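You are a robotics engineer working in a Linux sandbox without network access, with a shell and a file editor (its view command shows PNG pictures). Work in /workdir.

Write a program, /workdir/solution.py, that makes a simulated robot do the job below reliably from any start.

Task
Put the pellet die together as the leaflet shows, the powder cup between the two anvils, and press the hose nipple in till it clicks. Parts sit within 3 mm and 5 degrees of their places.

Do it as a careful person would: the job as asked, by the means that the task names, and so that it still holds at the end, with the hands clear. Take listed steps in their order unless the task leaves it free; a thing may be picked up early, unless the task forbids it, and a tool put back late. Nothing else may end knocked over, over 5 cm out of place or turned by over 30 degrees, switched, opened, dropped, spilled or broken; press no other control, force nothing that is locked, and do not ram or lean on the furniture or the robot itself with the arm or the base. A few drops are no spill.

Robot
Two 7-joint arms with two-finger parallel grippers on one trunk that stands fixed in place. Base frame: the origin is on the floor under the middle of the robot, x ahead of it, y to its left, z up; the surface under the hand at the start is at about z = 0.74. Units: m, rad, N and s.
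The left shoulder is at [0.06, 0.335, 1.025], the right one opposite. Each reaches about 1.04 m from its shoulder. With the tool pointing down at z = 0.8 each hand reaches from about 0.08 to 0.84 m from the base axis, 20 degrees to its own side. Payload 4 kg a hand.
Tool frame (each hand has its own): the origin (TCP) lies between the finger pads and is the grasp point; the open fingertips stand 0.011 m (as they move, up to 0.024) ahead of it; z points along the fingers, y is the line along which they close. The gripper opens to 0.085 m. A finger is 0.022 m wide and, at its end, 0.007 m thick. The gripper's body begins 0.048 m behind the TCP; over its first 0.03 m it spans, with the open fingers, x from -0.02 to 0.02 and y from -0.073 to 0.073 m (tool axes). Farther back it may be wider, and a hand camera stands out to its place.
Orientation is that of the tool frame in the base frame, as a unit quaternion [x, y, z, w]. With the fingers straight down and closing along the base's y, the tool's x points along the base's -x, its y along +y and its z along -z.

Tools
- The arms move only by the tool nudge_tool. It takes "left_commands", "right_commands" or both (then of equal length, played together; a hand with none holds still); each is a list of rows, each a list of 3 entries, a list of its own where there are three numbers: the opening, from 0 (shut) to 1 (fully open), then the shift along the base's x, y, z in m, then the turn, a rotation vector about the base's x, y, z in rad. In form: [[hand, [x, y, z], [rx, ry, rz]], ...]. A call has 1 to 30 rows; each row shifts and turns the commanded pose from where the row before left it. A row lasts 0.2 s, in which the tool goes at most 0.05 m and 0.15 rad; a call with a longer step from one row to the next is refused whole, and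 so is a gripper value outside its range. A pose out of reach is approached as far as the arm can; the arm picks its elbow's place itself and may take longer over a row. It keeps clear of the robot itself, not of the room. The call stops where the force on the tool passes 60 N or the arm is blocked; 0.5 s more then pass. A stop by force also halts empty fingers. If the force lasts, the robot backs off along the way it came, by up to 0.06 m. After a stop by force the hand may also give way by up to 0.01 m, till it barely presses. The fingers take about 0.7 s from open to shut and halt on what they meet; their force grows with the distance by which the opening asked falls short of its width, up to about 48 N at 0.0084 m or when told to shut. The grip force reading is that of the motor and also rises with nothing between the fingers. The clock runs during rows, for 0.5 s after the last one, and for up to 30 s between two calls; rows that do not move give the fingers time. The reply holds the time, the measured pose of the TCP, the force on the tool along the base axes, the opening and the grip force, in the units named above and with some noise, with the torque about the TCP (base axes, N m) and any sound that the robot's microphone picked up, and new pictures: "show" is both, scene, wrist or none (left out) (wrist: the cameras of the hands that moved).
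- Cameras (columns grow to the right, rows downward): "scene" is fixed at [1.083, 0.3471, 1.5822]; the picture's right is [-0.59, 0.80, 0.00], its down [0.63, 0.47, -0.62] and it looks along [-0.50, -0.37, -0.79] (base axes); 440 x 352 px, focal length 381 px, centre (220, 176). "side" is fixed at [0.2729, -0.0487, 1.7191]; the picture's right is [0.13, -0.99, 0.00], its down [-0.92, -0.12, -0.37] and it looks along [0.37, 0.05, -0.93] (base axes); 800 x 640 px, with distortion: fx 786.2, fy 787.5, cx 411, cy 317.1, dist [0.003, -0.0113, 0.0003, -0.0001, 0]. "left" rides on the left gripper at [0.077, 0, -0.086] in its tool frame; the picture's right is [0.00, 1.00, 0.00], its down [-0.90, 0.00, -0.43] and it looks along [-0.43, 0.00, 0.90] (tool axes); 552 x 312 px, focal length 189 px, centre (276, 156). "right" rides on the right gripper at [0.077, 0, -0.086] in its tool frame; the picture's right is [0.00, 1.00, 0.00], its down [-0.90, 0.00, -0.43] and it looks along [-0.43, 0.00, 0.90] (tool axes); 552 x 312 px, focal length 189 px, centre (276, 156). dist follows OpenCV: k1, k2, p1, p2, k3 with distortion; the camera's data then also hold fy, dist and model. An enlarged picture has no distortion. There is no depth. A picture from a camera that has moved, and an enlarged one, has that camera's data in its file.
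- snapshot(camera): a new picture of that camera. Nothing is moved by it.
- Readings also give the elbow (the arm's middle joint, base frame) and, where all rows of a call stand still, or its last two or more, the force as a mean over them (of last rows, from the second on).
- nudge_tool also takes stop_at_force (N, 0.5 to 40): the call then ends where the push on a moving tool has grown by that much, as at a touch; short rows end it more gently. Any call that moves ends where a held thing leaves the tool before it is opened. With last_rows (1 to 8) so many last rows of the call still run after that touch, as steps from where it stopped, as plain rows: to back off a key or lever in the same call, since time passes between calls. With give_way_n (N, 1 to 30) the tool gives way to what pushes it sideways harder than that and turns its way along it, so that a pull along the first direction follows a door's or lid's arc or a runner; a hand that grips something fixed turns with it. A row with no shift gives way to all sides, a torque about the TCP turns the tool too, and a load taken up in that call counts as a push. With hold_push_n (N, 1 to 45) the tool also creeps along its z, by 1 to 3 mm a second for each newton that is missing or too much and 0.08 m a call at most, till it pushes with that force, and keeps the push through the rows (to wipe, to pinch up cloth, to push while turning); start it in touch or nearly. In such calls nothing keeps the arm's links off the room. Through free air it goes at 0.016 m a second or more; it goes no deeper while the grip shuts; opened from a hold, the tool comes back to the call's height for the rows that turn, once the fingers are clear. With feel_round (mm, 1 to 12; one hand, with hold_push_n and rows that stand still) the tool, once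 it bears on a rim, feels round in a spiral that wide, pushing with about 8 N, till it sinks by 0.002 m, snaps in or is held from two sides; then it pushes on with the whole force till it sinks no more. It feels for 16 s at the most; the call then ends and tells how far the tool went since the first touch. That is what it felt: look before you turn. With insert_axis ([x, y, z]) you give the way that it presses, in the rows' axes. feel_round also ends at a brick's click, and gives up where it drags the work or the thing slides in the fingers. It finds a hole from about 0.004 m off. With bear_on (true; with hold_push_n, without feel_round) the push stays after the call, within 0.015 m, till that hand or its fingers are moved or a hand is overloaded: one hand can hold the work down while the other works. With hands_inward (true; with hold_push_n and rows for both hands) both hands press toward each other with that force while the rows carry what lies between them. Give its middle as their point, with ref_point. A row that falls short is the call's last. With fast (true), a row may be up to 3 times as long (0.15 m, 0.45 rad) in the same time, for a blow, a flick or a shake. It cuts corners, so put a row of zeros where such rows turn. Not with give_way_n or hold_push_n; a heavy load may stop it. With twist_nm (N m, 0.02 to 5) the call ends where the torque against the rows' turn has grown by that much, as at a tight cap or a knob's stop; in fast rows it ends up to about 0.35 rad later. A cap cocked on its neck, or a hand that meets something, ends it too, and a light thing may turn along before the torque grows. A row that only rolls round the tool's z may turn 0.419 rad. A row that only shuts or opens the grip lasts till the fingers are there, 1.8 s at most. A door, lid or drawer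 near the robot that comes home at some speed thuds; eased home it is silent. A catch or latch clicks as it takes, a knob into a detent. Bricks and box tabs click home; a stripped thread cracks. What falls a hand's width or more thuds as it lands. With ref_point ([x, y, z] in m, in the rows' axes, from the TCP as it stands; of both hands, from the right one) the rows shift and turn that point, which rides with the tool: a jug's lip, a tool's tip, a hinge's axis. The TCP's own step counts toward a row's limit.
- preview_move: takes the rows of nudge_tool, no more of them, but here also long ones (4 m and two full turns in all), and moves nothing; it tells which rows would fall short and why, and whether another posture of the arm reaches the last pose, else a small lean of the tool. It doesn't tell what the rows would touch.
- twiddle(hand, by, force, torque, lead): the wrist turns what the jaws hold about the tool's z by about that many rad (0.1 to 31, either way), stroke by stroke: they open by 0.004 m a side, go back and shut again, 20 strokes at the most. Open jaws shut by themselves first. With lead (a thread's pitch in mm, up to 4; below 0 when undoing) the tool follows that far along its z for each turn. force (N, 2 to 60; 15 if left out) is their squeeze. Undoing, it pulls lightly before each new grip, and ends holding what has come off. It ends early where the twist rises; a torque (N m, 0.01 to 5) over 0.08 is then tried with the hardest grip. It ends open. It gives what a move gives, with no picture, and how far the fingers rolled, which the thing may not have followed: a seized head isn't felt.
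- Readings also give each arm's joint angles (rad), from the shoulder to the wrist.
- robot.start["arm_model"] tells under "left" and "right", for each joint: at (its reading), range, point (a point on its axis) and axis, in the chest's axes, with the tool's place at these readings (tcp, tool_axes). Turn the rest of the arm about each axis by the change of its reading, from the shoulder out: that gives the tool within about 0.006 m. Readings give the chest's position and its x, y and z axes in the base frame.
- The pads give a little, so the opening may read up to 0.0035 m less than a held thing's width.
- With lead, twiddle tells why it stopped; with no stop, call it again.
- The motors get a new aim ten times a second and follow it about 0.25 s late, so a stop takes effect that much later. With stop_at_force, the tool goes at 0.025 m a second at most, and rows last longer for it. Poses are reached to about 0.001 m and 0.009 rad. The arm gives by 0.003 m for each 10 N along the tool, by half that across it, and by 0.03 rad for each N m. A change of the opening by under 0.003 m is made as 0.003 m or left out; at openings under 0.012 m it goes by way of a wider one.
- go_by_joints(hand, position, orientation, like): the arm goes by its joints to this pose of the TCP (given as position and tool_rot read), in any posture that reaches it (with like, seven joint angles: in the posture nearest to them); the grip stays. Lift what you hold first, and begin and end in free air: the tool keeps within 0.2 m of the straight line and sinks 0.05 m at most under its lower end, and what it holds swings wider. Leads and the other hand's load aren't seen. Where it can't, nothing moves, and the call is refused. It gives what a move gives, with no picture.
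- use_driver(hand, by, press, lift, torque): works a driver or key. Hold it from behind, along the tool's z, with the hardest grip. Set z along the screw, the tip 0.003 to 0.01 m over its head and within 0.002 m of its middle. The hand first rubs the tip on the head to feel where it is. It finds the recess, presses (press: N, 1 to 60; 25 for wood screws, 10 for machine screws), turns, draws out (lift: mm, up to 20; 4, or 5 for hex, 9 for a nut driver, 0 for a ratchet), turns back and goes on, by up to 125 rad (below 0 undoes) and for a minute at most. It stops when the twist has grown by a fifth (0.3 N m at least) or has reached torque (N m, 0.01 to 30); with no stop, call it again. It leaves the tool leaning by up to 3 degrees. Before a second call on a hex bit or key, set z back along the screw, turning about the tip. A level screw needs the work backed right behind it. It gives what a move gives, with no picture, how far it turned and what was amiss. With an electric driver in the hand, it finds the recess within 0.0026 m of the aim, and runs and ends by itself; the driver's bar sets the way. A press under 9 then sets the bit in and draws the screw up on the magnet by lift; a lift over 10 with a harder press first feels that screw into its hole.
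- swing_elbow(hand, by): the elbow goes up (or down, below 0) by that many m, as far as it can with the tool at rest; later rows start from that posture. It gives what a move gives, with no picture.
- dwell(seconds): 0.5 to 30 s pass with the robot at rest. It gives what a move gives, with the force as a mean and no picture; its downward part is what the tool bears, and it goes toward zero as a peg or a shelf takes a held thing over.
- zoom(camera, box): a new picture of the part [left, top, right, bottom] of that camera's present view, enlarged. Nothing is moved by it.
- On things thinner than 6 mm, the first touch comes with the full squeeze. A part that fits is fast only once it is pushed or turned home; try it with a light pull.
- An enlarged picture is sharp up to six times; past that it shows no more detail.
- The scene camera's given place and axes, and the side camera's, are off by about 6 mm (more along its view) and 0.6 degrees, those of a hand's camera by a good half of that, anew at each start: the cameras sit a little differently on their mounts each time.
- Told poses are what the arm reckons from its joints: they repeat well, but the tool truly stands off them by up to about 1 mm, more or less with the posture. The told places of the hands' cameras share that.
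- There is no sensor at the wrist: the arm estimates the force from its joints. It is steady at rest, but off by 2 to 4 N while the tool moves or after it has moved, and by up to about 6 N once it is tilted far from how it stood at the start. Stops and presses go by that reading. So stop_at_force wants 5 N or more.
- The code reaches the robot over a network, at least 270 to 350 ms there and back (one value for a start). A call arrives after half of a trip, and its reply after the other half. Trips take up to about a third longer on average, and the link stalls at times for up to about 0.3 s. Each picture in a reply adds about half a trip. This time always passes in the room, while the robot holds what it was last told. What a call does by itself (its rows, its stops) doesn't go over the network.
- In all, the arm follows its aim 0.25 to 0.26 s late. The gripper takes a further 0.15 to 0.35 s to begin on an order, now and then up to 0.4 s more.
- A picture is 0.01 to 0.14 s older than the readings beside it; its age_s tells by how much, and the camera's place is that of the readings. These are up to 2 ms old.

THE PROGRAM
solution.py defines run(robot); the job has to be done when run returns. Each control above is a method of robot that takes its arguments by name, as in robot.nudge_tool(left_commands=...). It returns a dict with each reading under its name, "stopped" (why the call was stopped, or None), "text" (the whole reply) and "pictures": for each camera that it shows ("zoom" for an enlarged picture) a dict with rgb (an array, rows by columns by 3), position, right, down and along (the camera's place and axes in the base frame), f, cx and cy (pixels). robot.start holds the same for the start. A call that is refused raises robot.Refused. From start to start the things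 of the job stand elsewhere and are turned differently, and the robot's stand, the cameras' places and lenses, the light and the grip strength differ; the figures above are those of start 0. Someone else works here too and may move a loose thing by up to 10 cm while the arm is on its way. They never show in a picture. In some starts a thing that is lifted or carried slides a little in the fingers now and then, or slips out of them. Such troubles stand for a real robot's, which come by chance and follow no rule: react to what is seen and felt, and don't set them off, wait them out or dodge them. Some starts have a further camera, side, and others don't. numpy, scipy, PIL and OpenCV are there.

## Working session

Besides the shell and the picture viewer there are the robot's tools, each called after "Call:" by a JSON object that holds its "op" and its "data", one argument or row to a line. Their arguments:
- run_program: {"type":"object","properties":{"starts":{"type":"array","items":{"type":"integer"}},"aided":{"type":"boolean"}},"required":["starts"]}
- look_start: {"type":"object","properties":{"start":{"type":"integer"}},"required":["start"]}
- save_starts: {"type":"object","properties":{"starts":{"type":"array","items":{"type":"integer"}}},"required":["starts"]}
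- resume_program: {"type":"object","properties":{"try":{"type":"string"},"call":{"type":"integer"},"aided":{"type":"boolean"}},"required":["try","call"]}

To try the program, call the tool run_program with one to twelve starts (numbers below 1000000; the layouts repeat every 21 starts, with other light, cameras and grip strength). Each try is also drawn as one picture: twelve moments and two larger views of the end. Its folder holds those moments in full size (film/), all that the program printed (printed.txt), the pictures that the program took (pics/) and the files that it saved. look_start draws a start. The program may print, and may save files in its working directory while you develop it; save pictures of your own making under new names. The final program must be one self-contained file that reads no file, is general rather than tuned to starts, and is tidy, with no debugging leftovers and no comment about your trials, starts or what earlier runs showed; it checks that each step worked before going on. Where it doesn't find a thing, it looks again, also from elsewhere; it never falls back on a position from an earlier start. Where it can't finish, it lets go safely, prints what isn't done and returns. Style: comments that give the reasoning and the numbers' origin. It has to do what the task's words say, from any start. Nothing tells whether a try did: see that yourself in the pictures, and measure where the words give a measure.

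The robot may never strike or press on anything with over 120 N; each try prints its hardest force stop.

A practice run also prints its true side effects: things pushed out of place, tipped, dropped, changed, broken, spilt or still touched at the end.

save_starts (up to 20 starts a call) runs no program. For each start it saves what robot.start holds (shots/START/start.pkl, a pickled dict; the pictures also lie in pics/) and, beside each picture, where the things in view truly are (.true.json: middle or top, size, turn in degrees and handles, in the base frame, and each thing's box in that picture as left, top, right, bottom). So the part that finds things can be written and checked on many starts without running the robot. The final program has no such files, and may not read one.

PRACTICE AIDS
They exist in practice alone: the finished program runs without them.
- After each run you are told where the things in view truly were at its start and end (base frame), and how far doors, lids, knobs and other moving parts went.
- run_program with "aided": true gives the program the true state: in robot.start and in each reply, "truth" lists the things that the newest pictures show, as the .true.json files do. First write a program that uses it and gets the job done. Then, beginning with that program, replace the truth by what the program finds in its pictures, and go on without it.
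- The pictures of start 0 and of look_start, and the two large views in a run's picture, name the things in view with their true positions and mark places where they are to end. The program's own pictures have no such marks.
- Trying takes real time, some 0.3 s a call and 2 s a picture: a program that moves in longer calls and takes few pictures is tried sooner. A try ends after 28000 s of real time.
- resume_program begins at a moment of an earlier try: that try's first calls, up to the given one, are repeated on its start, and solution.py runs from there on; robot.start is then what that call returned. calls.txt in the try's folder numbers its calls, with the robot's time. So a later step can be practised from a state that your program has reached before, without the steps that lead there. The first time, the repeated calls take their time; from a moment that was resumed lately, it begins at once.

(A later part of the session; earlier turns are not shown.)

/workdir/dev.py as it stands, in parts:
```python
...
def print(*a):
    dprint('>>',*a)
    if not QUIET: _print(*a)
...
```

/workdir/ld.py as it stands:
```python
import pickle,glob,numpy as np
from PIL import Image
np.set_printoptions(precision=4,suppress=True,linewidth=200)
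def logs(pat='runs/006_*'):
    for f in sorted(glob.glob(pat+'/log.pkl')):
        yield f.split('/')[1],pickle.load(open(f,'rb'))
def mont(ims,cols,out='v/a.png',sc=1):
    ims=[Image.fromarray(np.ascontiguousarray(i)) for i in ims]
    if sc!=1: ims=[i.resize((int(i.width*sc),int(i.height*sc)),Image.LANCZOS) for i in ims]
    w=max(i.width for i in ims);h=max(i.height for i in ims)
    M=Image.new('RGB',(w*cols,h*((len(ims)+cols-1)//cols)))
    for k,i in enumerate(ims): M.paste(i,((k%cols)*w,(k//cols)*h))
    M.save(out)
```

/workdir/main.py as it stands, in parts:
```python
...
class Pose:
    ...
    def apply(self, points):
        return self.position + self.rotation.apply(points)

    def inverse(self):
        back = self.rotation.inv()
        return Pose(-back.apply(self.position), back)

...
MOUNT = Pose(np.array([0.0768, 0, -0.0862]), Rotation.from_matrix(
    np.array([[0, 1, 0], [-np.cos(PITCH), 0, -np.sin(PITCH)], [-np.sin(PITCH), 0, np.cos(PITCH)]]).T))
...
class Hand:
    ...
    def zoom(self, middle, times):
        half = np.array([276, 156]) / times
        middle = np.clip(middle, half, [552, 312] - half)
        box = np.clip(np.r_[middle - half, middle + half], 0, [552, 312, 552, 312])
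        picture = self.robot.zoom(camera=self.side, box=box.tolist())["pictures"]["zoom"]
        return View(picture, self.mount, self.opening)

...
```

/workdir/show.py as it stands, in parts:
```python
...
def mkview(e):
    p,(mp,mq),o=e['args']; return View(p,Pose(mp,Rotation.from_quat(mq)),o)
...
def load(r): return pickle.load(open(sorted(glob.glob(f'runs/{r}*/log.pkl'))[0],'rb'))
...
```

```bash
cd /workdir && cat dev.py; cat lg; cat show.py; cat cal.py; ls
```

```text
# ======== DEV ========
import pickle, builtins, traceback
np.set_printoptions(precision=4,suppress=True,linewidth=200)
_LOG=[]; _TXT=open('log.txt','w'); _T={}; _N=[0]
def dprint(*a): builtins.print(*a,file=_TXT,flush=True)
_print=print
def print(*a):
    dprint('>>',*a)
    if not QUIET: _print(*a)
QUIET=False
class Proxy:
    def __init__(s,r): s._r=r; s.start=r.start; s.Refused=r.Refused; s.note(r.start)
    def note(s,r):
        if r.get('truth'):
            d={}
            for t in r['truth']: d.setdefault(t['name'],[]).append(t)
            for k,l in d.items():
                if len(l)>=len(_T.get(k,[])): _T[k]=l
            _T['last']=r['truth']
    def __getattr__(s,n):
        def f(**k):
            _N[0]+=1
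            r=getattr(s._r,n)(**k); s.note(r)
            if n not in('zoom','snapshot'):
                ex=[l for l in r['text'].split('\n') if not any(l.startswith(a) for a in ('clock','left_','right_','chest')) and 'joints allow' not in l]
                side='left' if 'left_commands' in k or k.get('hand')=='left' else 'right'
                rows=k.get(side+'_commands',[[0]])
                dprint(f"  #{_N[0]} t{r.get('clock')} {n[:5]} {side[0]} n{len(rows)} ask{rows[-1][0]*85:.1f}",{a:b for a,b in k.items() if 'commands' not in a and a not in('insert_axis','position','orientation','like')} or '',r.get(side+'_position'),'F',r.get(side+'_contact_force'),'o',r.get(side+'_opening'),'g',r.get(side+'_grip_force'),' | '.join(ex)[:330],'J',np.round(r.get(side+'_joint angles',0),1).tolist())
            else:
                s.pic=list(r['pictures'].values())[0]
            return r
        return f
_vinit=View.__init__
def _vi(s,picture,mount,opening):
    _vinit(s,picture,mount,opening); s.args=(picture,(mount.position,mount.rotation.as_quat()),opening); s.call=_N[0]; s.truth=_T.get('last')
View.__init__=_vi
_measure=measure; _fit=fine_fit; _B=[None]
def fine_fit(*a):
    r=_fit(*a)
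    if _B[0] is None or r.support>_B[0].support: _B[0]=r
    return r
def measure(view,guess,**k):
    _B[0]=None
    res=_measure(view,guess,**k); r=res or _B[0]
    if r is None: dprint(f'  #{view.call} MEAS none'); return res
    tr=[t for t in (view.truth or []) if guess.kind.name in t['name']]
    e=''
    if tr:
        t=min(tr,key=lambda t:np.linalg.norm(np.array(t['centre'])-r.top)); c=np.array(t['centre'])
        e=f"err {((r.top-r.axis*guess.kind.height/2-c)*1e3).round(1)} tt {t['tilt']}"
    import sys
    who=sys._getframe(1).f_code.co_name
    if who=='measure': who=sys._getframe(2).f_code.co_name
    dprint(f"  #{view.call} MEAS {who} {guess.kind.name.split()[-1]} {'ok' if res else 'NO'} sup {r.support:.2f} top {r.top} d {((r.top-guess.top)*1e3).round(1)} lean {r.lean:.1f}",e)
    _LOG.append(dict(tag='meas',who=who,ok=bool(res),call=view.call,args=view.args,kind=guess.kind.name,guess=(guess.top.copy(),guess.axis.copy()),rings=guess.kind.rings,k=k,res=(r.top.copy(),r.axis.copy(),r.support),truth=view.truth))
    return res
_cand=candidates
def candidates(view,kind,level):
    if not any(e['tag']=='wide' and e['call']==view.call for e in _LOG): _LOG.append(dict(tag='wide',call=view.call,args=view.args,truth=view.truth))
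    return _cand(view,kind,level)
_plan=Job.plan
def _pl(s,thing,step):
    _plan(s,thing,step); dprint('PLAN',step.kind.name,s.hand.side,np.degrees([s.hand.heading,s.hand.tilt]).round())
Job.plan=_pl
def _peek(s):
    dprint('  PEEK',_N[0],[(t['name'].split()[-1],t['centre'],t['tilt']) for t in _T.get('last',[]) if s.centre is not None and apart(np.array(t['centre']),s.centre)<.07 and t['name'].endswith(STEPS[len(s.done)].kind.name)])
Job.peek=_peek
_sq=Job.square_up
def _squ(s,seen):
    _sq(s,seen); dprint('SQUARE',s.hand.side,np.degrees([s.hand.heading,s.hand.tilt]).round())
Job.square_up=_squ
_run=run
def run(robot):
    P=Proxy(robot)
    try: _run(P)
    except Exception:
        dprint(traceback.format_exc()); _print(traceback.format_exc()[-150:])
    pickle.dump(_LOG,open('log.pkl','wb'))
#!/bin/bash
# lg run [from [to]]   (J=1 keeps joints)
sed 's/; the commanded pose now.* J / J /; s/the force on the tool changed by as much as was asked/FORCE/; s/stride//; s/nudge //; s/stop_at_force/saf/; s/, / /g; s/^  //' $(ls -d runs/$1* | head -1)/log.txt | ( [ -n "$J" ] && cat || sed 's/ J \[.*//' ) | cut -c1-260 | sed -n "${2:-1},${3:-\$}p"
import sys
from ld import *
import main
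from main import *
KIND={k.name:k for k in (BOSS,PORT,NIPPLE,SEAL,SLEEVE,ANVIL,CUP,PLUNGER,COLLAR)}
def mkview(e):
    p,(mp,mq),o=e['args']; return View(p,Pose(mp,Rotation.from_quat(mq)),o)
def draw(e,th=None,dots=True):
    v=mkview(e); im=e['args'][0]['rgb'].copy()
    im=np.clip(255*(im/255.)**0.7,0,255).astype(np.uint8)
    if 'res' in e and dots:
        th=th or Thing(replace(KIND[e['kind']],rings=e.get('rings',KIND[e['kind']].rings)),e['res'][0],e['res'][1])
        pts=ring_points(th,32)[0]
        for p,s in zip(v.project(pts),v.sees(pts)):
            if s: cv2.circle(im,(int(round(p[0])),int(round(p[1]))),1,(0,255,0),-1)
    cv2.putText(im,f"{e['call']} {e.get('who','')} {e['res'][2] if 'res' in e else 0:.2f}",(4,16),0,.55,(255,0,255),2)
    return im
def load(r): return pickle.load(open(sorted(glob.glob(f'runs/{r}*/log.pkl'))[0],'rb'))
if __name__=='__main__':
    ims=[]
    for a in sys.argv[1:]:
        r,c=a.split(':'); L=load(r); cs=[int(x) for x in c.split(',')]
        ims+=[draw(e) for e in L if e['call'] in cs and 'args' in e]
    mont(ims,3,'v/a.png',0.9)
import json,sys
from show import *
def calview(run,side):
    n={'left':'002','right':'004'}[side]
    fs=sorted(glob.glob(f'{run}/pics/*zoom*.png'))[0 if side=='left' else 1]
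    p=json.load(open(fs[:-4]+'.json')); p={k:(np.array(v) if isinstance(v,list) else v) for k,v in p.items()}; p['rgb']=np.array(Image.open(fs).convert('RGB'))
    return p
def zerr(run,side):
    L=pickle.load(open(run+'/log.pkl','rb')); mounts=[]; out=[]
    for e in L:
        if e['tag']!='meas': continue
        mp=tuple(e['args'][1][0])
        if mp not in mounts: mounts.append(mp)
        if mounts.index(mp)!=(side=='right') or e['who'] not in('aim_at','insert') or not e['ok']: continue
        K=KIND[e['kind']]; tr=[t for t in (e['truth'] or []) if K.name in t['name']]
        if not tr: continue
        d=min([e['res'][0]-e['res'][1]*K.height/2-np.array(t['centre']) for t in tr],key=np.linalg.norm)
        out.append(d*1e3)
    return np.median(out,0) if out else np.full(3,np.nan)
if __name__=='__main__':
  for run in sorted(glob.glob('runs/019*')+glob.glob('runs/021*')):
    s=run[5:]
    for side in('left','right'):
        v=View(calview(run,side),MOUNT,0.0853); m,sup=fit_mount(v)
        s+=f" | {((m.position-MOUNT.position)*1e3).round(1)} {np.degrees((m.rotation*MOUNT.rotation.inv()).as_rotvec()).round(2)} s{sup:.2f} e{zerr(run,side).round(1)}"
    print(s)
aid.py
cal.pkl
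cal.py
dev.py
ed.py
ev.py
ik.py
ld.py
lg
lib0.py
log.txt
lst.py
lst2.py
main.py
main_old.py
main_v2.py
mont.py
pics
runs
shots
show.py
solution.py
start0
t1.py
t2.py
t3.py
t4.py
t5.py
t6.py
v
vis.py
```

```bash
cd /workdir && python cal.py; ls runs | tail -30; cat ld.py
```

```text
019_start4 | [-4.  -4.2  1.4] [-0.02  0.01  0.05] s1.00 e[-0.8  1.1 -0.6] | [ 1.7 -1.3  2.3] [-0.07  0.04  0.09] s1.00 e[-0.5 -0.3  0.6]
019_start47 | [3.  0.6 0.5] [ 0.24  0.03 -0.13] s1.00 e[-1.1  0.  -0.3] | [-1.9 -1.1  0.6] [ 0.03 -0.03 -0.03] s1.00 e[-0.2  0.7 -0.2]
019_start54 | [ 0.4 -1.3  1.3] [-0.27 -0.01  0.32] s1.00 e[-1.  -0.9 -0.1] | [0.3 2.  0.7] [-0.02  0.01  0.01] s1.00 e[0.6 0.1 0.4]
019_start55 | [ 0.2 -1.2 -2.3] [-0.04 -0.05  0.07] s1.00 e[-0.8  0.4  0.2] | [-2.6  1.1  5.2] [0.02 0.03 0.09] s1.00 e[ 0.2  1.  -0.2]
019_start56 | [ 3.   0.1 -5.8] [-0.29 -0.03  0.25] s1.00 e[-0.3 -0.3  0.2] | [-1.   0.1  6.9] [-0.01 -0.01  0.05] s1.00 e[ 1.1 -0.1  1.7]
019_start57 | [-1.4 -0.4  0.2] [ 0.12 -0.06 -0.17] s1.00 e[-0.1  0.3  0.1] | [ 1.2  0.4 -6.6] [-0.07 -0.03  0.05] s1.00 e[-0.1 -0.5 -0.7]
019_start58 | [-0.1  0.4  2.9] [ 0.12  0.04 -0.19] s1.00 e[0.3 0.5 1. ] | [ 1.8  0.3 -1.4] [ 0.11  0.03 -0.03] s1.00 e[-0.6 -0.5 -0.3]
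019_start59 | [-2.   1.8  3.9] [-0.25  0.03  0.2 ] s1.00 e[-0.6  0.6 -0.1] | [ 4.5  2.  -3.8] [-0.07 -0.02  0.02] s1.00 e[ 0.1 -0.4 -0.5]
019_start60 | [0.6 1.1 3. ] [-0.02  0.   -0.02] s1.00 e[-0.5  0.1  0.3] | [-2.6  0.1  6.5] [-0.11 -0.03  0.05] s1.00 e[ 0.2 -0.3 -0.1]
019_start61 | [ 1.  -3.8  0.4] [ 0.14 -0.01 -0.06] s1.00 e[-0.6  0.1 -0.2] | [ 3.7  2.7 -3.9] [ 0.06  0.01 -0.04] s1.00 e[-0.3  0.4 -0.6]
019_start62 | [ 4.1  3.8 -4.7] [-0.16 -0.04  0.09] s1.00 e[ 0.2 -0.6  0.2] | [ 0.8 -2.2 -4.6] [-0.11 -0.01  0.13] s1.00 e[-0.3 -1.   1.5]
019_start63 | [ 0.7 -3.  -1. ] [ 0.11 -0.01 -0.05] s1.00 e[-0.2 -0.1 -0.3] | [-0.3  2.7 -0.6] [-0.16 -0.01  0.19] s1.00 e[-0.4 -0.9  1.1]
021_start4 | [-4.1 -4.2  1.4] [-0.02  0.02  0.05] s1.00 e[-1.   0.9 -0.4] | [ 1.7 -1.3  2.3] [-0.06  0.04  0.09] s1.00 e[-0.5 -0.3  0.4]
021_start64 | [-0.9 -0.4 -2.4] [ 0.12 -0.06 -0.08] s1.00 e[ 0.3  1.4 -0.3] | [ 3.9  0.2 -6.3] [-0.05 -0.01  0.08] s1.00 e[-0.   0.3 -0.5]
021_start65 | [-4.4  2.9  8.9] [-0.15 -0.01  0.09] s1.00 e[nan nan nan] | [ 5.   2.1 -6.5] [ 0.32  0.   -0.32] s1.00 e[-0.8  0.5 -1.6]
021_start66 | [-1.4 -0.2  1.4] [-0.32 -0.01  0.16] s1.00 e[-0.4 -0.1  0.2] | [ 1.9 -0.6 -8.1] [ 0.12 -0.07 -0.11] s1.00 e[-0.5 -0.3 -2.5]
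021_start67 | [-0.8 -2.6 -1.3] [ 0.1  -0.03  0.03] s1.00 e[-0.6 -0.2  0.1] | [-1.  -2.4  1.2] [-0.09 -0.    0.18] s1.00 e[ 0.1 -0.1 -0.1]
021_start68 | [-1.8 -1.4 -0.2] [ 0.09 -0.01 -0.07] s1.00 e[-0.4 -0.4  0.2] | [ 3.6 -4.7 -5. ] [ 0.19 -0.06 -0.11] s1.00 e[ 0.5  0.2 -0.2]
021_start69 | [ 1.4 -1.6 -1.8] [ 0.12  0.01 -0.05] s1.00 e[-0.6 -0.5 -0. ] | [-2.9 -0.4  6.6] [0.07 0.02 0.04] s1.00 e[-0.   0.1  0.4]
021_start70 | [-1.8 -3.5  4.3] [-0.06  0.03  0.1 ] s1.00 e[-0.8  1.5 -0.1] | [-1.4 -1.1 -2.2] [ 0.1  -0.05 -0.04] s1.00 e[-0.4 -0.6 -0.3]
021_start71 | [-2.6 -1.1  5. ] [-0.12  0.02  0.19] s0.96 e[-0.9  0.2 -0.1] | [-0.7 -0.3  2.3] [ 0.07 -0.03 -0.02] s1.00 e[-0.7 -0.4 -0.2]
021_start72 | [ 2.6 -1.9 -1.6] [-0.05 -0.01  0.11] s1.00 e[-0.6  0.4 -0.5] | [ 0.4 -0.3 -2.5] [ 0.05 -0.03 -0.02] s1.00 e[-0.5  0.1 -0.2]
021_start73 | [-1.5 -1.5  5.5] [-0.27  0.02  0.23] s1.00 e[-0.7  0.3 -0. ] | [-1.7 -1.8  5.4] [ 0.15 -0.03 -0.13] s1.00 e[ 0.3 -0.4 -0.3]
021_start74 | [-0.8 -4.5 -4.9] [ 0.14 -0.05 -0.07] s1.00 e[ 0.3  0.  -0.1] | [-1.6  2.2  2.2] [-0.03 -0.    0.03] s1.00 e[-0.1  0.5 -0.1]
019_start4
019_start47
019_start54
019_start55
019_start56
019_start57
019_start58
019_start59
019_start60
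019_start61
019_start62
019_start63
020_start4
020_start47
020_start56
020_start60
020_start62
020_start63
021_start4
021_start64
021_start65
021_start66
021_start67
021_start68
021_start69
021_start70
021_start71
021_start72
021_start73
021_start74
import pickle,glob,numpy as np
from PIL import Image
np.set_printoptions(precision=4,suppress=True,linewidth=200)
def logs(pat='runs/006_*'):
    for f in sorted(glob.glob(pat+'/log.pkl')):
        yield f.split('/')[1],pickle.load(open(f,'rb'))
def mont(ims,cols,out='v/a.png',sc=1):
    ims=[Image.fromarray(np.ascontiguousarray(i)) for i in ims]
    if sc!=1: ims=[i.resize((int(i.width*sc),int(i.height*sc)),Image.LANCZOS) for i in ims]
    w=max(i.width for i in ims);h=max(i.height for i in ims)
    M=Image.new('RGB',(w*cols,h*((len(ims)+cols-1)//cols)))
    for k,i in enumerate(ims): M.paste(i,((k%cols)*w,(k//cols)*h))
    M.save(out)
```

```bash
cd /workdir && ./lg 021_start66 | grep -E "MEAS|PLAN|>>" | head -70; ls runs/021_start66*/ ; head -c 1500 runs/021_start66*/pics/$(ls runs/021_start66*/pics | grep json | sed -n 6p)
```

```text
#7 MEAS search port ok sup 1.00 top [ 0.7319 -0.0117  0.7607] d [ 0.6 -0.8 -1.3] lean 0.5 
#8 MEAS search base ok sup 0.89 top [0.712  0.035  0.7761] d [-0.4 -0.1  0.1] lean 0.3 err [-1.   1.2  0.1] tt 0
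#9 MEAS search sleeve ok sup 0.99 top [0.6187 0.4347 0.7991] d [-0.   2.3 -4.9] lean 0.2 err [-0.3  0.7  1.1] tt 0
#10 MEAS search seal ok sup 0.97 top [0.6521 0.2251 0.7577] d [-0.1  1.1  6.7] lean 1.2 err [ 0.1  0.1 -0.8] tt 0
#11 MEAS search collar ok sup 0.88 top [0.7925 0.2373 0.7563] d [0.7 0.3 0.3] lean 0.2 err [-0.5  0.3  0.3] tt 0
#12 MEAS search plunger ok sup 0.93 top [ 0.5925 -0.031   0.7894] d [-0.8 -5.2 -6.6] lean 0.4 err [-0.6  1.2 -0.6] tt 0
#13 MEAS search anvil NO sup 0.44 top [ 0.5957 -0.011   0.7736] d [ 1.7  8.  13.6] lean 2.1 err [-59.2 147.3  13.6] tt 0
#17 MEAS search cup ok sup 0.83 top [ 0.6604 -0.2259  0.7577] d [-0.2 -0.1 -0.3] lean 1.4 err [ 0.5  0.  -0.3] tt 0
#18 MEAS search nipple ok sup 0.88 top [ 0.7149 -0.1605  0.792 ] d [-1.   0.2  5. ] lean 0.4 err [-0.  -0.6  1.5] tt 0
#19 MEAS search anvil ok sup 0.91 top [ 0.6557 -0.1581  0.7574] d [ 0.4  0.6 -2.6] lean 1.3 err [ 0.8  0.  -2.6] tt 0
#20 MEAS search anvil NO sup 0.44 top [ 0.9398 -0.1223  0.7606] d [ 1.5 -4.5  0.6] lean 1.9 err [225.  112.6   0.6] tt 0
#21 MEAS search anvil ok sup 0.90 top [ 0.7154 -0.235   0.7582] d [-1.   0.7 -1.8] lean 1.8 err [ 0.6 -0.1 -1.8] tt 0
PLAN hose nipple right [15. 16.]
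#23 MEAS aim_at nipple ok sup 0.92 top [ 0.7146 -0.1601  0.7901] d [-0.3  0.4 -1.9] lean 0.2 err [-0.4 -0.1 -0.4] tt 0
#25 MEAS aim_at nipple ok sup 0.91 top [ 0.7146 -0.1601  0.7887] d [-0.  -0.  -1.4] lean 0.0 err [-0.4 -0.1 -1.8] tt 0
#29 MEAS check_hold nipple NO sup 0.33 top [ 0.7155 -0.1653  0.7995] d [ 1.1 -5.4 -8.4] lean 15.2 err [-3.9 -8.3  7.7] tt 1
>> Trying again: the hose nipple has left the fingers.
#31 MEAS inspect nipple NO sup 0.32 top [ 0.7319 -0.0119  0.7775] d [  0.   -0.2 -15.5] lean 1.3 err [ 17.3 148.4 -13. ] tt 0
#33 MEAS inspect nipple NO sup 0.54 top [ 0.7327 -0.0115  0.8128] d [ 0.8  0.2 15.8] lean 3.2 err [ 16.6 148.   22.3] tt 0
#37 MEAS search sleeve ok sup 0.99 top [0.6184 0.4353 0.7987] d [-0.3  2.8 -5.3] lean 0.3 err [-0.6  1.4  0.7] tt 0
#38 MEAS search seal ok sup 0.96 top [0.6518 0.2254 0.7578] d [-0.2  0.6  6.8] lean 1.2 err [-0.2  0.4 -0.7] tt 0
#39 MEAS search collar ok sup 0.89 top [0.7923 0.2376 0.7562] d [ 0.7 -0.3  0.2] lean 0.2 err [-0.7  0.6  0.2] tt 0
#40 MEAS search plunger ok sup 0.92 top [ 0.5923 -0.0296  0.7907] d [-0.9 -2.9 -5.3] lean 1.2 err [-0.6  2.9  0.7] tt 0
#41 MEAS search anvil NO sup 0.43 top [ 0.5948 -0.013   0.7698] d [1.  5.1 9.8] lean 1.1 err [-60.2 145.1   9.8] tt 0
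#42 MEAS search anvil NO sup 0.39 top [0.9327 0.0076 0.7459] d [  9.9  -7.3 -14.1] lean 17.7 err [278.  163.5 -13.8] tt 0
#46 MEAS search cup ok sup 0.83 top [ 0.6602 -0.2261  0.7589] d [ 0.4 -0.   0.9] lean 1.0 err [ 0.3 -0.1  0.9] tt 0
#47 MEAS search nipple NO sup 0.36 top [ 0.9391 -0.1588  0.7717] d [  7.2   1.1 -15.3] lean 10.7 err [227.9   0.9 -18.5] tt 0
#48 MEAS search nipple ok sup 0.88 top [ 0.715  -0.1611  0.7919] d [-1.   0.8  4.9] lean 0.2 err [ 0.1 -1.1  1.4] tt 0
#49 MEAS search anvil ok sup 0.91 top [ 0.6555 -0.1584  0.7572] d [ 0.   0.6 -2.8] lean 1.4 err [ 0.5 -0.2 -2.8] tt 0
#50 MEAS search anvil NO sup 0.44 top [ 0.9374 -0.1219  0.7632] d [-2.1 -0.9  3.2] lean 5.7 err [222.3 112.4   3.2] tt 0
#51 MEAS search anvil ok sup 0.88 top [ 0.7152 -0.2353  0.7586] d [-1.4  0.7 -1.4] lean 1.3 err [ 0.3 -0.3 -1.4] tt 0
PLAN hose nipple right [15. 16.]
#53 MEAS aim_at nipple ok sup 0.92 top [ 0.7147 -0.1608  0.7901] d [-0.3  0.4 -1.8] lean 0.2 err [-0.3 -0.8 -0.4] tt 0
#55 MEAS aim_at nipple ok sup 0.90 top [ 0.7149 -0.1605  0.7889] d [ 0.3  0.3 -1.2] lean 0.1 err [-0.  -0.4 -1.6] tt 0
#59 MEAS check_hold nipple ok sup 0.68 top [ 0.7143 -0.161   0.8094] d [-0.6 -0.2  0.9] lean 0.5 err [-0.6  0.  -4.1] tt 0
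#61 MEAS check_hold nipple ok sup 0.60 top [ 0.6877 -0.0332  0.8557] d [-0.1 -0.1 -0.3] lean 0.4 err [-1.2 -0.1 -3.8] tt 0
#62 MEAS insert port ok sup 1.00 top [ 0.7321 -0.0118  0.7592] d [ 0.2 -0.1 -2.8] lean 0.0 
#64 MEAS check_hold nipple ok sup 0.62 top [ 0.7319 -0.0118  0.8021] d [0.1 0.  0. ] lean 0.4 err [-1.1 -0.7 -3.4] tt 0
#71 MEAS inspect nipple ok sup 0.94 top [ 0.7324 -0.0118  0.7931] d [ 0.3 -0.1  2.9] lean 0.2 err [-0.5  0.1 -1.4] tt 0
#73 MEAS press nipple ok sup 0.95 top [ 0.732  -0.0123  0.7931] d [-0.4 -0.4  0. ] lean 0.2 err [-1.  -0.3 -1.4] tt 0
#83 MEAS inspect nipple ok sup 0.93 top [ 0.7317 -0.0119  0.792 ] d [-0.4 -0.2  1.7] lean 0.2 err [-0.3  0.  -1.5] tt 0
PLAN base seal left [-10.  16.]
#86 MEAS aim_at seal ok sup 0.78 top [0.6521 0.2244 0.7588] d [ 0.3 -1.1  1. ] lean 0.3 err [ 0.2 -0.6  0.3] tt 0
#88 MEAS aim_at seal ok sup 0.88 top [0.6517 0.2242 0.7586] d [-0.4 -0.2 -0.2] lean 0.1 err [-0.3 -0.8  0.1] tt 0
#92 MEAS check_hold seal ok sup 0.86 top [0.6477 0.2242 0.7806] d [-3.4  0.8  0.5] lean 2.6 err [-0.4  0.2  0.1] tt 3
#94 MEAS check_hold seal ok sup 0.89 top [0.6576 0.0362 0.8242] d [-0.9  0.2 -0.4] lean 5.0 err [-0.7 -0.8 -0.3] tt 6
#95 MEAS insert base ok sup 0.99 top [0.7126 0.0339 0.7761] d [ 0.5 -1.1  2.9] lean 0.2 err [-0.4 -0.1  0.1] tt 0
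#97 MEAS check_hold seal ok sup 0.87 top [0.7126 0.0337 0.7858] d [-0.1  0.   0.3] lean 0.2 err [-0.4 -0.3  0.3] tt 1
#103 MEAS inspect seal ok sup 0.98 top [0.7123 0.0333 0.7773] d [-0.3 -0.6 10.2] lean 6.7 err [-0.6 -0.4 -0.1] tt 7
#105 MEAS inspect seal ok sup 0.96 top [0.7124 0.0334 0.7775] d [-0.2 -0.4  2.3] lean 6.6 err [-0.5 -0.3  0. ] tt 7
#107 MEAS press seal ok sup 0.96 top [0.7123 0.033  0.7777] d [-0.1 -0.4  0.2] lean 7.0 err [-0.6 -0.7  0.2] tt 7
#116 MEAS inspect seal ok sup 0.94 top [0.7128 0.0335 0.7671] d [ 0.2 -0.4 -0.1] lean 0.0 err [-0.2 -0.5 -0.4] tt 0
PLAN die sleeve left [10. 16.]
#118 MEAS aim_at sleeve ok sup 0.97 top [0.6182 0.4338 0.7983] d [-0.2 -1.5 -0.4] lean 0.6 err [-0.5 -0.2  0.3] tt 0
#120 MEAS aim_at sleeve ok sup 0.97 top [0.618  0.4338 0.7981] d [-0.2  0.  -0.3] lean 0.2 err [-1.  -0.1  0.1] tt 0
#124 MEAS check_hold sleeve ok sup 0.96 top [0.6181 0.433  0.8201] d [ 0.6 -0.1 -0. ] lean 0.5 err [-0.7 -0.9  0.1] tt 0
#126 MEAS check_hold sleeve ok sup 0.93 top [0.6665 0.0536 0.8763] d [-0. -0.  0.] lean 0.5 err [-0.3 -0.5  0.3] tt 0
#127 MEAS insert base ok sup 1.00 top [0.7126 0.034  0.7763] d [-0.   0.2  0.1] lean 0.1 err [-0.4  0.   0.3] tt 0
#129 MEAS check_hold sleeve ok sup 0.96 top [0.7127 0.034  0.8393] d [-0.  0. -0.] lean 0.1 err [-0.3  0.   0.3] tt 0
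#136 MEAS inspect sleeve ok sup 0.99 top [0.7124 0.0334 0.8254] d [-0.2 -0.6  0.1] lean 0.3 err [-0.5 -0.6  0.4] tt 0
PLAN die anvil right [16. 16.]
#139 MEAS aim_at anvil ok sup 1.00 top [ 0.6545 -0.1584  0.7573] d [-1.1  0.1  0.1] lean 2.4 err [-0.6 -0.1 -2.7] tt 0
#141 MEAS aim_at anvil ok sup 0.96 top [ 0.6542 -0.1583  0.7569] d [-0.3  0.1 -0.4] lean 0.2 err [-0.9 -0.3 -3.1] tt 0
#145 MEAS check_hold anvil ok sup 0.86 top [ 0.6539 -0.158   0.7789] d [ 0.6 -0.2  2.1] lean 0.4 err [-1.1  0.  -3.1] tt 0
#147 MEAS check_hold anvil ok sup 0.88 top [0.669  0.0085 0.8509] d [-0.1 -0.  -0.3] lean 0.3 err [-0.9 -0.5 -3.1] tt 0
#148 MEAS insert sleeve ok sup 0.91 top [0.7121 0.0337 0.8226] d [-0.4 -0.4 -2.7] lean 0.1 err [-0.8 -0.4 -2.4] tt 0
#150 MEAS check_hold anvil ok sup 0.86 top [0.7121 0.0333 0.8387] d [0.  0.  0.1] lean 0.7 err [-0.9 -0.7 -3.3] tt 0
>> Trying again: the die anvil does not go in.
#158 MEAS check_hold anvil ok sup 0.81 top [0.6684 0.0088 0.8483] d [-0.  -0.  -0.2] lean 0.5 err [-0.6 -0.2 -3.7] tt 1
#159 MEAS insert sleeve ok sup 0.89 top [0.7123 0.0337 0.8225] d [ 0.1  0.1 -0.1] lean 0.0 err [-0.7 -0.3 -2.5] tt 0
calls.txt
film
film.png
log.pkl
log.txt
pics
printed.txt
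solution.py
{"position": [0.6298, -0.1997, 1.1675], "right": [-0.0007, -1.0, 0.0022], "down": [-0.9999, 0.0007, 0.0117], "along": [-0.0117, -0.0022, -0.9999], "f": 473.1, "cx": 276.0, "cy": 16.0, "age_s": 0.025}
```

```bash
cd /workdir && cat > t7.py <<'E'
from show import *
for f in sorted(glob.glob('shots/*/start.pkl'),key=lambda s:int(s.split('/')[1])):
    s=pickle.load(open(f,'rb')); out=f
    for side in('left','right'):
        p=s['pictures'][side]; T=Pose(np.array(s[side+'_position']),Rotation.from_quat(s[side+'_tool_rot']))
        R=T.rotation.inv()*Rotation.from_matrix(np.array([p['right'],p['down'],p['along']]).T)
        out+=f" | {((T.inverse().apply(np.array(p['position']))-MOUNT.position)*1e3).round(1)} {np.degrees((R*MOUNT.rotation.inv()).as_rotvec()).round(2)} f{p['f']} {p['rgb'].shape[:2]} {[k for k in p if k in('dist','fy')]}"
    print(out)
E
python t7.py | head -44; ./lg 021_start66 | grep -nE "^#(13[7-9]|14[0-5]) "
```

```text
shots/0/start.pkl | [-0.  -0.2 -0.2] [-0.01 -0.01 -0.05] f189.3 (312, 552) [] | [-0.2  0.1  0. ] [ 0.03 -0.02  0.02] f189.3 (312, 552) []
shots/1/start.pkl | [-0.2 -0.1 -0.1] [ 0.06  0.   -0.06] f189.3 (312, 552) [] | [0.1 0.1 0.2] [ 0.08 -0.   -0.02] f189.3 (312, 552) []
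shots/2/start.pkl | [ 0.1 -0.  -0.3] [ 0.07 -0.01 -0.03] f189.3 (312, 552) [] | [-0.2  0.   0.4] [ 0.07 -0.05 -0.09] f189.3 (312, 552) []
shots/3/start.pkl | [ 0.4 -0.2 -0.5] [-0.03  0.    0.01] f189.3 (312, 552) [] | [-0.2 -0.3  0.6] [-0.09 -0.07  0.09] f189.3 (312, 552) []
shots/4/start.pkl | [ 0.1  0.5 -0.3] [-0.01 -0.04  0.11] f189.3 (312, 552) [] | [-0.2 -0.2  0.2] [-0.01 -0.01  0.09] f189.3 (312, 552) []
shots/5/start.pkl | [ 0.   0.3 -0.5] [-0.08  0.02  0.09] f189.3 (312, 552) [] | [-0.4 -0.1  0.4] [-0.05  0.05  0.1 ] f189.3 (312, 552) []
shots/6/start.pkl | [-0.2  0.  -0.4] [-0.02  0.03 -0.03] f189.3 (312, 552) [] | [0.3 0.2 0. ] [-0.04  0.08  0.07] f189.3 (312, 552) []
shots/7/start.pkl | [ 0.1 -0.3 -0.4] [-0.01 -0.01 -0.08] f189.3 (312, 552) [] | [-0.   0.4  0.2] [ 0.02 -0.05 -0.1 ] f189.3 (312, 552) []
shots/8/start.pkl | [ 0.5 -0.1 -0.3] [ 0.06 -0.1  -0.07] f189.3 (312, 552) [] | [-0.4  0.3  0.4] [ 0.03 -0.   -0.06] f189.3 (312, 552) []
shots/9/start.pkl | [ 0.4  0.3 -0.4] [0.05 0.05 0.07] f189.3 (312, 552) [] | [-0.4 -0.1  0.4] [-0.03  0.08  0.  ] f189.3 (312, 552) []
shots/10/start.pkl | [ 0.4  0.3 -0.6] [ 0.04  0.   -0.02] f189.3 (312, 552) [] | [-0.2 -0.2  0.5] [ 0.07  0.02 -0.  ] f189.3 (312, 552) []
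shots/11/start.pkl | [ 0.6  0.6 -0.3] [ 0.06 -0.08  0.04] f189.3 (312, 552) [] | [-0.3 -0.2  0.4] [ 0.11 -0.04 -0.01] f189.3 (312, 552) []
shots/12/start.pkl | [ 0.  -0.6 -0.5] [ 0.02  0.05 -0.06] f189.3 (312, 552) [] | [-0.1  0.2  0.7] [ 0.02 -0.04 -0.07] f189.3 (312, 552) []
shots/13/start.pkl | [-0.  -0.5 -0.1] [ 0.1  -0.05 -0.08] f189.3 (312, 552) [] | [ 0.2 -0.1  0.3] [ 0.02 -0.02 -0.08] f189.3 (312, 552) []
shots/14/start.pkl | [ 0.4  0.1 -0.1] [ 0.05 -0.02 -0.  ] f189.3 (312, 552) [] | [ 0.  -0.4  0.2] [-0.    0.02  0.07] f189.3 (312, 552) []
shots/15/start.pkl | [ 0.4  0.2 -0.8] [-0.01 -0.01  0.  ] f189.3 (312, 552) [] | [-0.3 -0.1  0.1] [-0.04  0.03  0.1 ] f189.3 (312, 552) []
shots/16/start.pkl | [-0.3 -0.4 -0.6] [ 0.07  0.01 -0.03] f189.3 (312, 552) [] | [-0.1  0.2  0.4] [ 0.07 -0.03 -0.04] f189.3 (312, 552) []
shots/17/start.pkl | [-0.3  0.2 -0.5] [ 0.1   0.09 -0.06] f189.3 (312, 552) [] | [ 0.1 -0.2  0.8] [ 0.07  0.1  -0.03] f189.3 (312, 552) []
shots/18/start.pkl | [ 0.3  0.4 -0.2] [-0.1  -0.04  0.01] f189.3 (312, 552) [] | [-0.1 -0.2  0.1] [-0.06 -0.03  0.04] f189.3 (312, 552) []
shots/19/start.pkl | [ 0.3  0.1 -0.1] [ 0.02 -0.01 -0.03] f189.3 (312, 552) [] | [ 1.1 -0.1  0.9] [0.01 0.06 0.01] f189.3 (312, 552) []
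shots/20/start.pkl | [-0.3  0.4 -0.3] [-0.05 -0.01  0.12] f189.3 (312, 552) [] | [ 0.4 -0.1  0.4] [ 0.02 -0.03  0.08] f189.3 (312, 552) []
shots/21/start.pkl | [ 0.1 -0.2 -0.6] [-0.07  0.08 -0.01] f189.3 (312, 552) [] | [-0.1  0.4  0.2] [-0.03  0.06 -0.01] f189.3 (312, 552) []
shots/22/start.pkl | [ 0.3 -0.2 -0.6] [ 0.02 -0.02 -0.06] f189.3 (312, 552) [] | [-0.1  0.5  0.3] [ 0.02 -0.06 -0.04] f189.3 (312, 552) []
shots/23/start.pkl | [ 0.2 -0.2 -0.2] [-0.02  0.    0.09] f189.3 (312, 552) [] | [-0.1  0.2  0.2] [ 0.02 -0.06  0.09] f189.3 (312, 552) []
shots/24/start.pkl | [-0.6  0.5 -0.4] [0.02 0.06 0.03] f189.3 (312, 552) [] | [-0.1  0.3  0.1] [ 0.01  0.08 -0.04] f189.3 (312, 552) []
shots/25/start.pkl | [-0.1 -0.8 -0.4] [-0.01 -0.01 -0.06] f189.3 (312, 552) [] | [0.3 0.5 0.2] [ 0.05 -0.01  0.02] f189.3 (312, 552) []
shots/26/start.pkl | [-0.3  0.4  1.6] [-0.02 -0.08  0.06] f189.3 (312, 552) [] | [-0.4 -0.   0.1] [ 0.   -0.01  0.05] f189.3 (312, 552) []
shots/27/start.pkl | [-0.1 -0.5 -0.8] [0.03 0.   0.03] f189.3 (312, 552) [] | [0.3 0.1 0.3] [ 0.05 -0.03  0.03] f189.3 (312, 552) []
shots/28/start.pkl | [-0.2 -0.2 -0.2] [-0.09 -0.14  0.02] f189.3 (312, 552) [] | [-0.1  0.1  0.4] [-0.13 -0.09  0.04] f189.3 (312, 552) []
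shots/29/start.pkl | [ 0.3 -0.5 -0.1] [-0.1   0.04 -0.02] f189.3 (312, 552) [] | [0.1 0.6 0.4] [-0.16 -0.   -0.01] f189.3 (312, 552) []
shots/30/start.pkl | [-0.  -0.1 -0.4] [-0.05 -0.02 -0.02] f189.3 (312, 552) [] | [0.1 0.4 0.3] [0.04 0.04 0.04] f189.3 (312, 552) []
shots/31/start.pkl | [-0.3 -0.5 -0.6] [-0.12 -0.03  0.06] f189.3 (312, 552) [] | [0.1 0.2 0.2] [-0.11 -0.01  0.01] f189.3 (312, 552) []
shots/32/start.pkl | [-0.2 -0.2 -0.4] [ 0.08 -0.02  0.03] f189.3 (312, 552) [] | [ 0.4 -0.1  0.4] [ 0.09 -0.02 -0.01] f189.3 (312, 552) []
shots/33/start.pkl | [-0.4  0.2 -0.3] [0.06 0.08 0.09] f189.3 (312, 552) [] | [0.1 0.1 0.2] [0.03 0.15 0.08] f189.3 (312, 552) []
shots/34/start.pkl | [-0.1 -0.3 -0.3] [ 0.07 -0.02  0.08] f189.3 (312, 552) [] | [-0.3  0.3  0.2] [0.04 0.   0.02] f189.3 (312, 552) []
shots/35/start.pkl | [-0.5  0.3 -0.7] [ 0.01 -0.   -0.02] f189.3 (312, 552) [] | [ 0.1 -0.1  0.4] [0.02 0.03 0.01] f189.3 (312, 552) []
shots/36/start.pkl | [-0.5 -0.1 -0.4] [-0.08  0.07 -0.11] f189.3 (312, 552) [] | [-0.4  0.1  1.6] [-0.04  0.05 -0.11] f189.3 (312, 552) []
shots/37/start.pkl | [-0.4  0.3 -0.5] [-0.02  0.01  0.11] f189.3 (312, 552) [] | [0.2 0.  0.3] [-0.04  0.04  0.09] f189.3 (312, 552) []
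shots/38/start.pkl | [ 0.3  0.2 -0.1] [ 0.07 -0.02  0.  ] f189.3 (312, 552) [] | [-0.1  0.   0.2] [ 0.12  0.05 -0.01] f189.3 (312, 552) []
shots/39/start.pkl | [-0.3  0.4 -0.4] [ 0.03  0.03 -0.01] f189.3 (312, 552) [] | [0.  0.1 0.2] [0.07 0.11 0.02] f189.3 (312, 552) []
153:#137 t224.3 l n14 ask50.0  [0.5605 0.4002 0.9798] F [-1.1 0.4 1.3] o 0.05 g 0.2 
155:#138 t227.6 r n12 ask44.0  [0.6084 -0.1721 0.8634] F [1.2 1.2 1.0] o 0.0444 g 0.0 
156:#139 MEAS aim_at anvil ok sup 1.00 top [ 0.6545 -0.1584  0.7573] d [-1.1  0.1  0.1] lean 2.4 err [-0.6 -0.1 -2.7] tt 0
157:#140 t230.2 r n6 ask44.0  [0.6528 -0.1581 0.7904] F [3.2 -1.3 1.3] o 0.0444 g 0.1 
158:#141 MEAS aim_at anvil ok sup 0.96 top [ 0.6542 -0.1583  0.7569] d [-0.3  0.1 -0.4] lean 0.2 err [-0.9 -0.3 -3.1] tt 0
159:#142 t232.8 r n6 ask44.0 {'saf': 8} [0.6533 -0.1585 0.7746] F [1.3 -0.4 -0.4] o 0.0444 g 0.1 
160:#143 t234.4 r n1 ask26.0  [0.6534 -0.1589 0.7748] F [1.5 0.1 -0.5] o 0.0314 g 30.1 
161:#144 t235.9 r n3 ask26.0  [0.6529 -0.1589 0.7967] F [0.7 -1.1 -0.6] o 0.0314 g 30.2 
162:#145 MEAS check_hold anvil ok sup 0.86 top [ 0.6539 -0.158   0.7789] d [ 0.6 -0.2  2.1] lean 0.4 err [-1.1  0.  -3.1] tt 0
```

```bash
cd /workdir && cat > t8.py <<'E'
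from show import *
import re
for run in sorted(glob.glob('runs/019*')+glob.glob('runs/021*')):
    L=pickle.load(open(run+'/log.pkl','rb'))
    P={}
    for l in open(run+'/log.txt'):
        m=re.match(r'\s+#(\d+) t\S+ \S+ ([lr]) n\d+ ask\S+ (\{.*?\})? ?\[(.*?)\]',l)
        if m: P[int(m[1])]=(m[2],np.array([float(x) for x in m[4].split(',')]))
    D={'l':[],'r':[]}
    for e in L:
        if e['call']-1 in P:
            s,p=P[e['call']-1]; v=mkview(e)
            d=v.tool.rotation.inv().apply(v.tool.position-p)*1e3
            if np.linalg.norm(d)<20: D[s].append(d)
    print(run,*[f"| {s} n{len(D[s])} {np.mean(D[s],0).round(1)} sd {np.std(D[s],0).round(1)}" for s in 'lr' if D[s]])
E
python t8.py
```

```text
runs/019_start4 | l n26 [-0.1 -0.3 -0.3] sd [0.2 0.2 0.3] | r n8 [-0.2  0.2  0.4] sd [0.2 0.2 0.2]
runs/019_start47 | l n25 [-0.3 -0.1 -0.5] sd [0.3 0.4 0.3] | r n44 [-0.1  0.2  0.2] sd [0.3 0.3 0.3]
runs/019_start54 | l n27 [-0.3 -0.2 -0.5] sd [0.3 0.3 0.3] | r n28 [-0.   0.2  0.3] sd [0.2 0.4 0.3]
runs/019_start55 | l n38 [-0.3  0.  -0.5] sd [0.2 0.3 0.3] | r n27 [0.1 0.  0.6] sd [0.4 0.4 0.3]
runs/019_start56 | l n27 [-0.1  0.4 -0.3] sd [0.2 0.4 0.3] | r n8 [-0.   0.1  0.7] sd [0.5 0.3 0.4]
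runs/019_start57 | l n31 [-0.2 -0.2 -0.4] sd [0.3 0.4 0.4] | r n27 [-0.1  0.3  0.4] sd [0.3 0.3 0.3]
runs/019_start58 | l n29 [-0.1 -0.4 -0.7] sd [0.3 0.3 0.3] | r n27 [-0.4  0.2  0.3] sd [0.3 0.4 0.3]
runs/019_start59 | l n34 [-0.1  0.3 -0.4] sd [0.3 0.3 0.3] | r n20 [0.2 0.  0.7] sd [0.3 0.4 0.4]
runs/019_start60 | l n44 [-0.4 -0.  -0.6] sd [0.3 0.3 0.3] | r n29 [-0.   0.2  0.5] sd [0.3 0.3 0.3]
runs/019_start61 | l n28 [ 0.1  0.4 -0.5] sd [0.3 0.3 0.3] | r n35 [ 0.1 -0.4  0.4] sd [0.2 0.3 0.3]
runs/019_start62 | l n42 [ 0.6 -0.1 -0.2] sd [0.2 0.2 0.2] | r n8 [-0.3 -0.2  0.6] sd [0.3 0.3 0.2]
runs/019_start63 | l n26 [ 0.1 -0.3 -0.4] sd [0.3 0.2 0.3] | r n8 [-0.3  0.6  0.3] sd [0.2 0.2 0.2]
runs/021_start4 | l n50 [-0.  -0.4 -0.3] sd [0.3 0.2 0.2] | r n48 [-0.2  0.2  0.4] sd [0.2 0.3 0.2]
runs/021_start64 | l n37 [-0.2 -0.3 -0.4] sd [0.2 0.3 0.3] | r n49 [-0.   0.3  0.4] sd [0.3 0.3 0.3]
runs/021_start65 | l n20 [-0.2  0.3 -0.2] sd [0.2 0.3 0.4] | r n11 [-1.1  0.1  2.9] sd [0.3 0.3 0.3]
runs/021_start66 | l n17 [ 0.1  0.6 -0.5] sd [0.3 0.3 0.3] | r n42 [-0.9 -0.   2. ] sd [0.3 0.3 0.4]
runs/021_start67 | l n31 [-0.2  0.2 -0.4] sd [0.3 0.3 0.3] | r n29 [-0.1  0.1  0.3] sd [0.4 0.4 0.2]
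runs/021_start68 | l n22 [-0.2  0.1 -0.5] sd [0.2 0.3 0.4] | r n47 [ 0.  -0.2  0.3] sd [0.3 0.3 0.3]
runs/021_start69 | l n38 [ 0.1  0.5 -0.4] sd [0.4 0.3 0.4] | r n21 [-0.3 -0.3  0.4] sd [0.3 0.3 0.3]
runs/021_start70 | l n30 [-0.2 -0.4 -0.5] sd [0.3 0.3 0.3] | r n29 [-0.4  0.4  0.3] sd [0.2 0.3 0.2]
runs/021_start71 | l n32 [ 0.3 -0.1 -0.5] sd [0.3 0.3 0.3] | r n45 [-0.5  0.2  0. ] sd [0.3 0.4 0.4]
runs/021_start72 | l n41 [ 0.3  0.  -0.3] sd [0.3 0.3 0.3] | r n26 [-0.6 -0.   0.1] sd [0.3 0.2 0.2]
runs/021_start73 | l n48 [-0.2 -0.2 -0.4] sd [0.4 0.4 0.3] | r n7 [-0.3  0.3  0.3] sd [0.3 0.3 0.4]
runs/021_start74 | l n22 [ 0.3  0.1 -0.1] sd [0.3 0.3 0.3] | r n35 [ 0.1 -0.3  0.4] sd [0.3 0.3 0.3]
```

```bash
cd /workdir && cat > solution.py <<'E'
import numpy as np
def run(robot):
    s=robot.start
    print(s['right_position'],s['right_tool_rot'],s['pictures']['right']['position'])
    for k in range(3):
        r=robot.zoom(camera='right',box=[100,50,400,250])
        print([k for k in r], r.get('right_position'), r['pictures']['zoom']['position'])
    r=robot.snapshot(camera='right'); print([k for k in r],r['pictures']['right']['position'])
    for k in range(4):
        r=robot.nudge_tool(right_commands=[[1,[0,0,0.0],[0,0,0]]],show='wrist')
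        print(r['right_position'],r['right_tool_rot'],[(k,p['position']) for k,p in r['pictures'].items()])
    for k in range(4):
        r=robot.nudge_tool(right_commands=[[1,[0.03,0.03,0.0],[0,0,0]]],show='wrist')
        print(r['right_position'],r['right_tool_rot'],[(k,p['position'],np.array(p['position'])-r['right_position']) for k,p in r['pictures'].items()])
        r=robot.zoom(camera='right',box=[100,50,400,250])
        print('  z',r['pictures']['zoom']['position'])
E
```

```text
(no output)
```

Call:
{"op": "run_program", "data": {
  "starts": [65],
  "aided": true
}}

```text
start 65: the program ran to its end; ended at 14 s after 16 calls; force stops 0; side effects: none; picture: runs/022_start65/film.png
truly, at the start (base frame, m): die base middle [0.727, 0.058, 0.758], turned -81.0 degrees; base seal middle [0.709, 0.309, 0.756], turned -93.0 degrees; die sleeve middle [0.691, 0.189, 0.769], turned 179.0 degrees; sealing collar middle [0.618, 0.22, 0.745], turned -90.0 degrees; die anvil middle [0.727, -0.101, 0.753], turned 60.0 degrees; die anvil middle [0.77, -0.188, 0.753], turned -91.0 degrees; garnet powder cup middle [0.703, -0.187, 0.752], turned -91.0 degrees; die plunger middle [0.556, -0.034, 0.765], turned -121.0 degrees; hose nipple middle [0.771, -0.113, 0.77], turned -91.0 degrees; anvil board middle [0.765, -0.153, 0.75], turned -91.0 degrees; sleeve board middle [0.763, 0.338, 0.747], turned -93.0 degrees
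truly, at the end (base frame, m): die base middle [0.727, 0.058, 0.758], turned -81.0 degrees; base seal middle [0.709, 0.309, 0.756], turned -93.0 degrees; die sleeve middle [0.691, 0.189, 0.769], turned 179.0 degrees; sealing collar middle [0.618, 0.22, 0.745], turned -90.0 degrees; die anvil middle [0.727, -0.101, 0.753], turned 60.0 degrees; die anvil middle [0.77, -0.188, 0.753], turned -91.0 degrees; garnet powder cup middle [0.703, -0.187, 0.752], turned -91.0 degrees; die plunger middle [0.556, -0.034, 0.765], turned -121.0 degrees; hose nipple middle [0.771, -0.113, 0.77], turned -91.0 degrees; anvil board middle [0.765, -0.153, 0.75], turned -91.0 degrees; sleeve board middle [0.763, 0.338, 0.747], turned -93.0 degrees; leaflet middle [0.997, 0.079, 0.873], turned -87.0 degrees
[0.5471, -0.3063, 0.9888] [0.0, 1.0, 0.001, 0.001] [ 0.4712 -0.3064  1.072 ]
['stopped', 'text', '1.56 times; it has an f, cx and cy of its own', 'truth', 'pictures'] None [ 0.4711 -0.3062  1.072 ]
['stopped', 'text', '1.56 times; it has an f, cx and cy of its own', 'truth', 'pictures'] None [ 0.4712 -0.3064  1.0719]
['stopped', 'text', '1.56 times; it has an f, cx and cy of its own', 'truth', 'pictures'] None [ 0.4712 -0.3064  1.072 ]
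['stopped', 'text', 'taken', 'truth', 'pictures'] [ 0.4711 -0.3064  1.072 ]
[0.5471, -0.3063, 0.9888] [0.0, 1.0, 0.001, 0.001] [('right', array([ 0.4712, -0.3064,  1.072 ]))]
[0.5471, -0.3063, 0.9888] [0.0, 1.0, 0.001, 0.001] [('right', array([ 0.4712, -0.3064,  1.072 ]))]
[0.5471, -0.3063, 0.9888] [0.0, 1.0, 0.001, 0.001] [('right', array([ 0.4712, -0.3064,  1.072 ]))]
[0.5471, -0.3063, 0.9888] [0.0, 1.0, 0.001, 0.001] [('right', array([ 0.4712, -0.3064,  1.072 ]))]
[0.5768, -0.2764, 0.9878] [0.0, 1.0, 0.001, -0.001] [('right', array([ 0.5017, -0.2763,  1.0714]), array([-7.51e-02,  1.00e-04,  8.36e-02]))]
  z [ 0.501  -0.2762  1.0714]
[0.6069, -0.2473, 0.9893] [0.0, 1.0, 0.001, 0.001] [('right', array([ 0.5314, -0.2476,  1.0727]), array([-0.0755, -0.0003,  0.0834]))]
  z [ 0.5314 -0.2475  1.0725]
[0.6363, -0.2166, 0.9884] [-0.001, 1.0, 0.001, -0.001] [('right', array([ 0.561 , -0.2169,  1.0718]), array([-0.0753, -0.0003,  0.0834]))]
  z [ 0.5606 -0.2174  1.0719]
[0.6661, -0.1864, 0.9883] [-0.001, 1.0, 0.001, -0.001] [('right', array([ 0.5908, -0.1864,  1.0717]), array([-0.0753,  0.    ,  0.0834]))]
  z [ 0.5907 -0.1873  1.0719]
```

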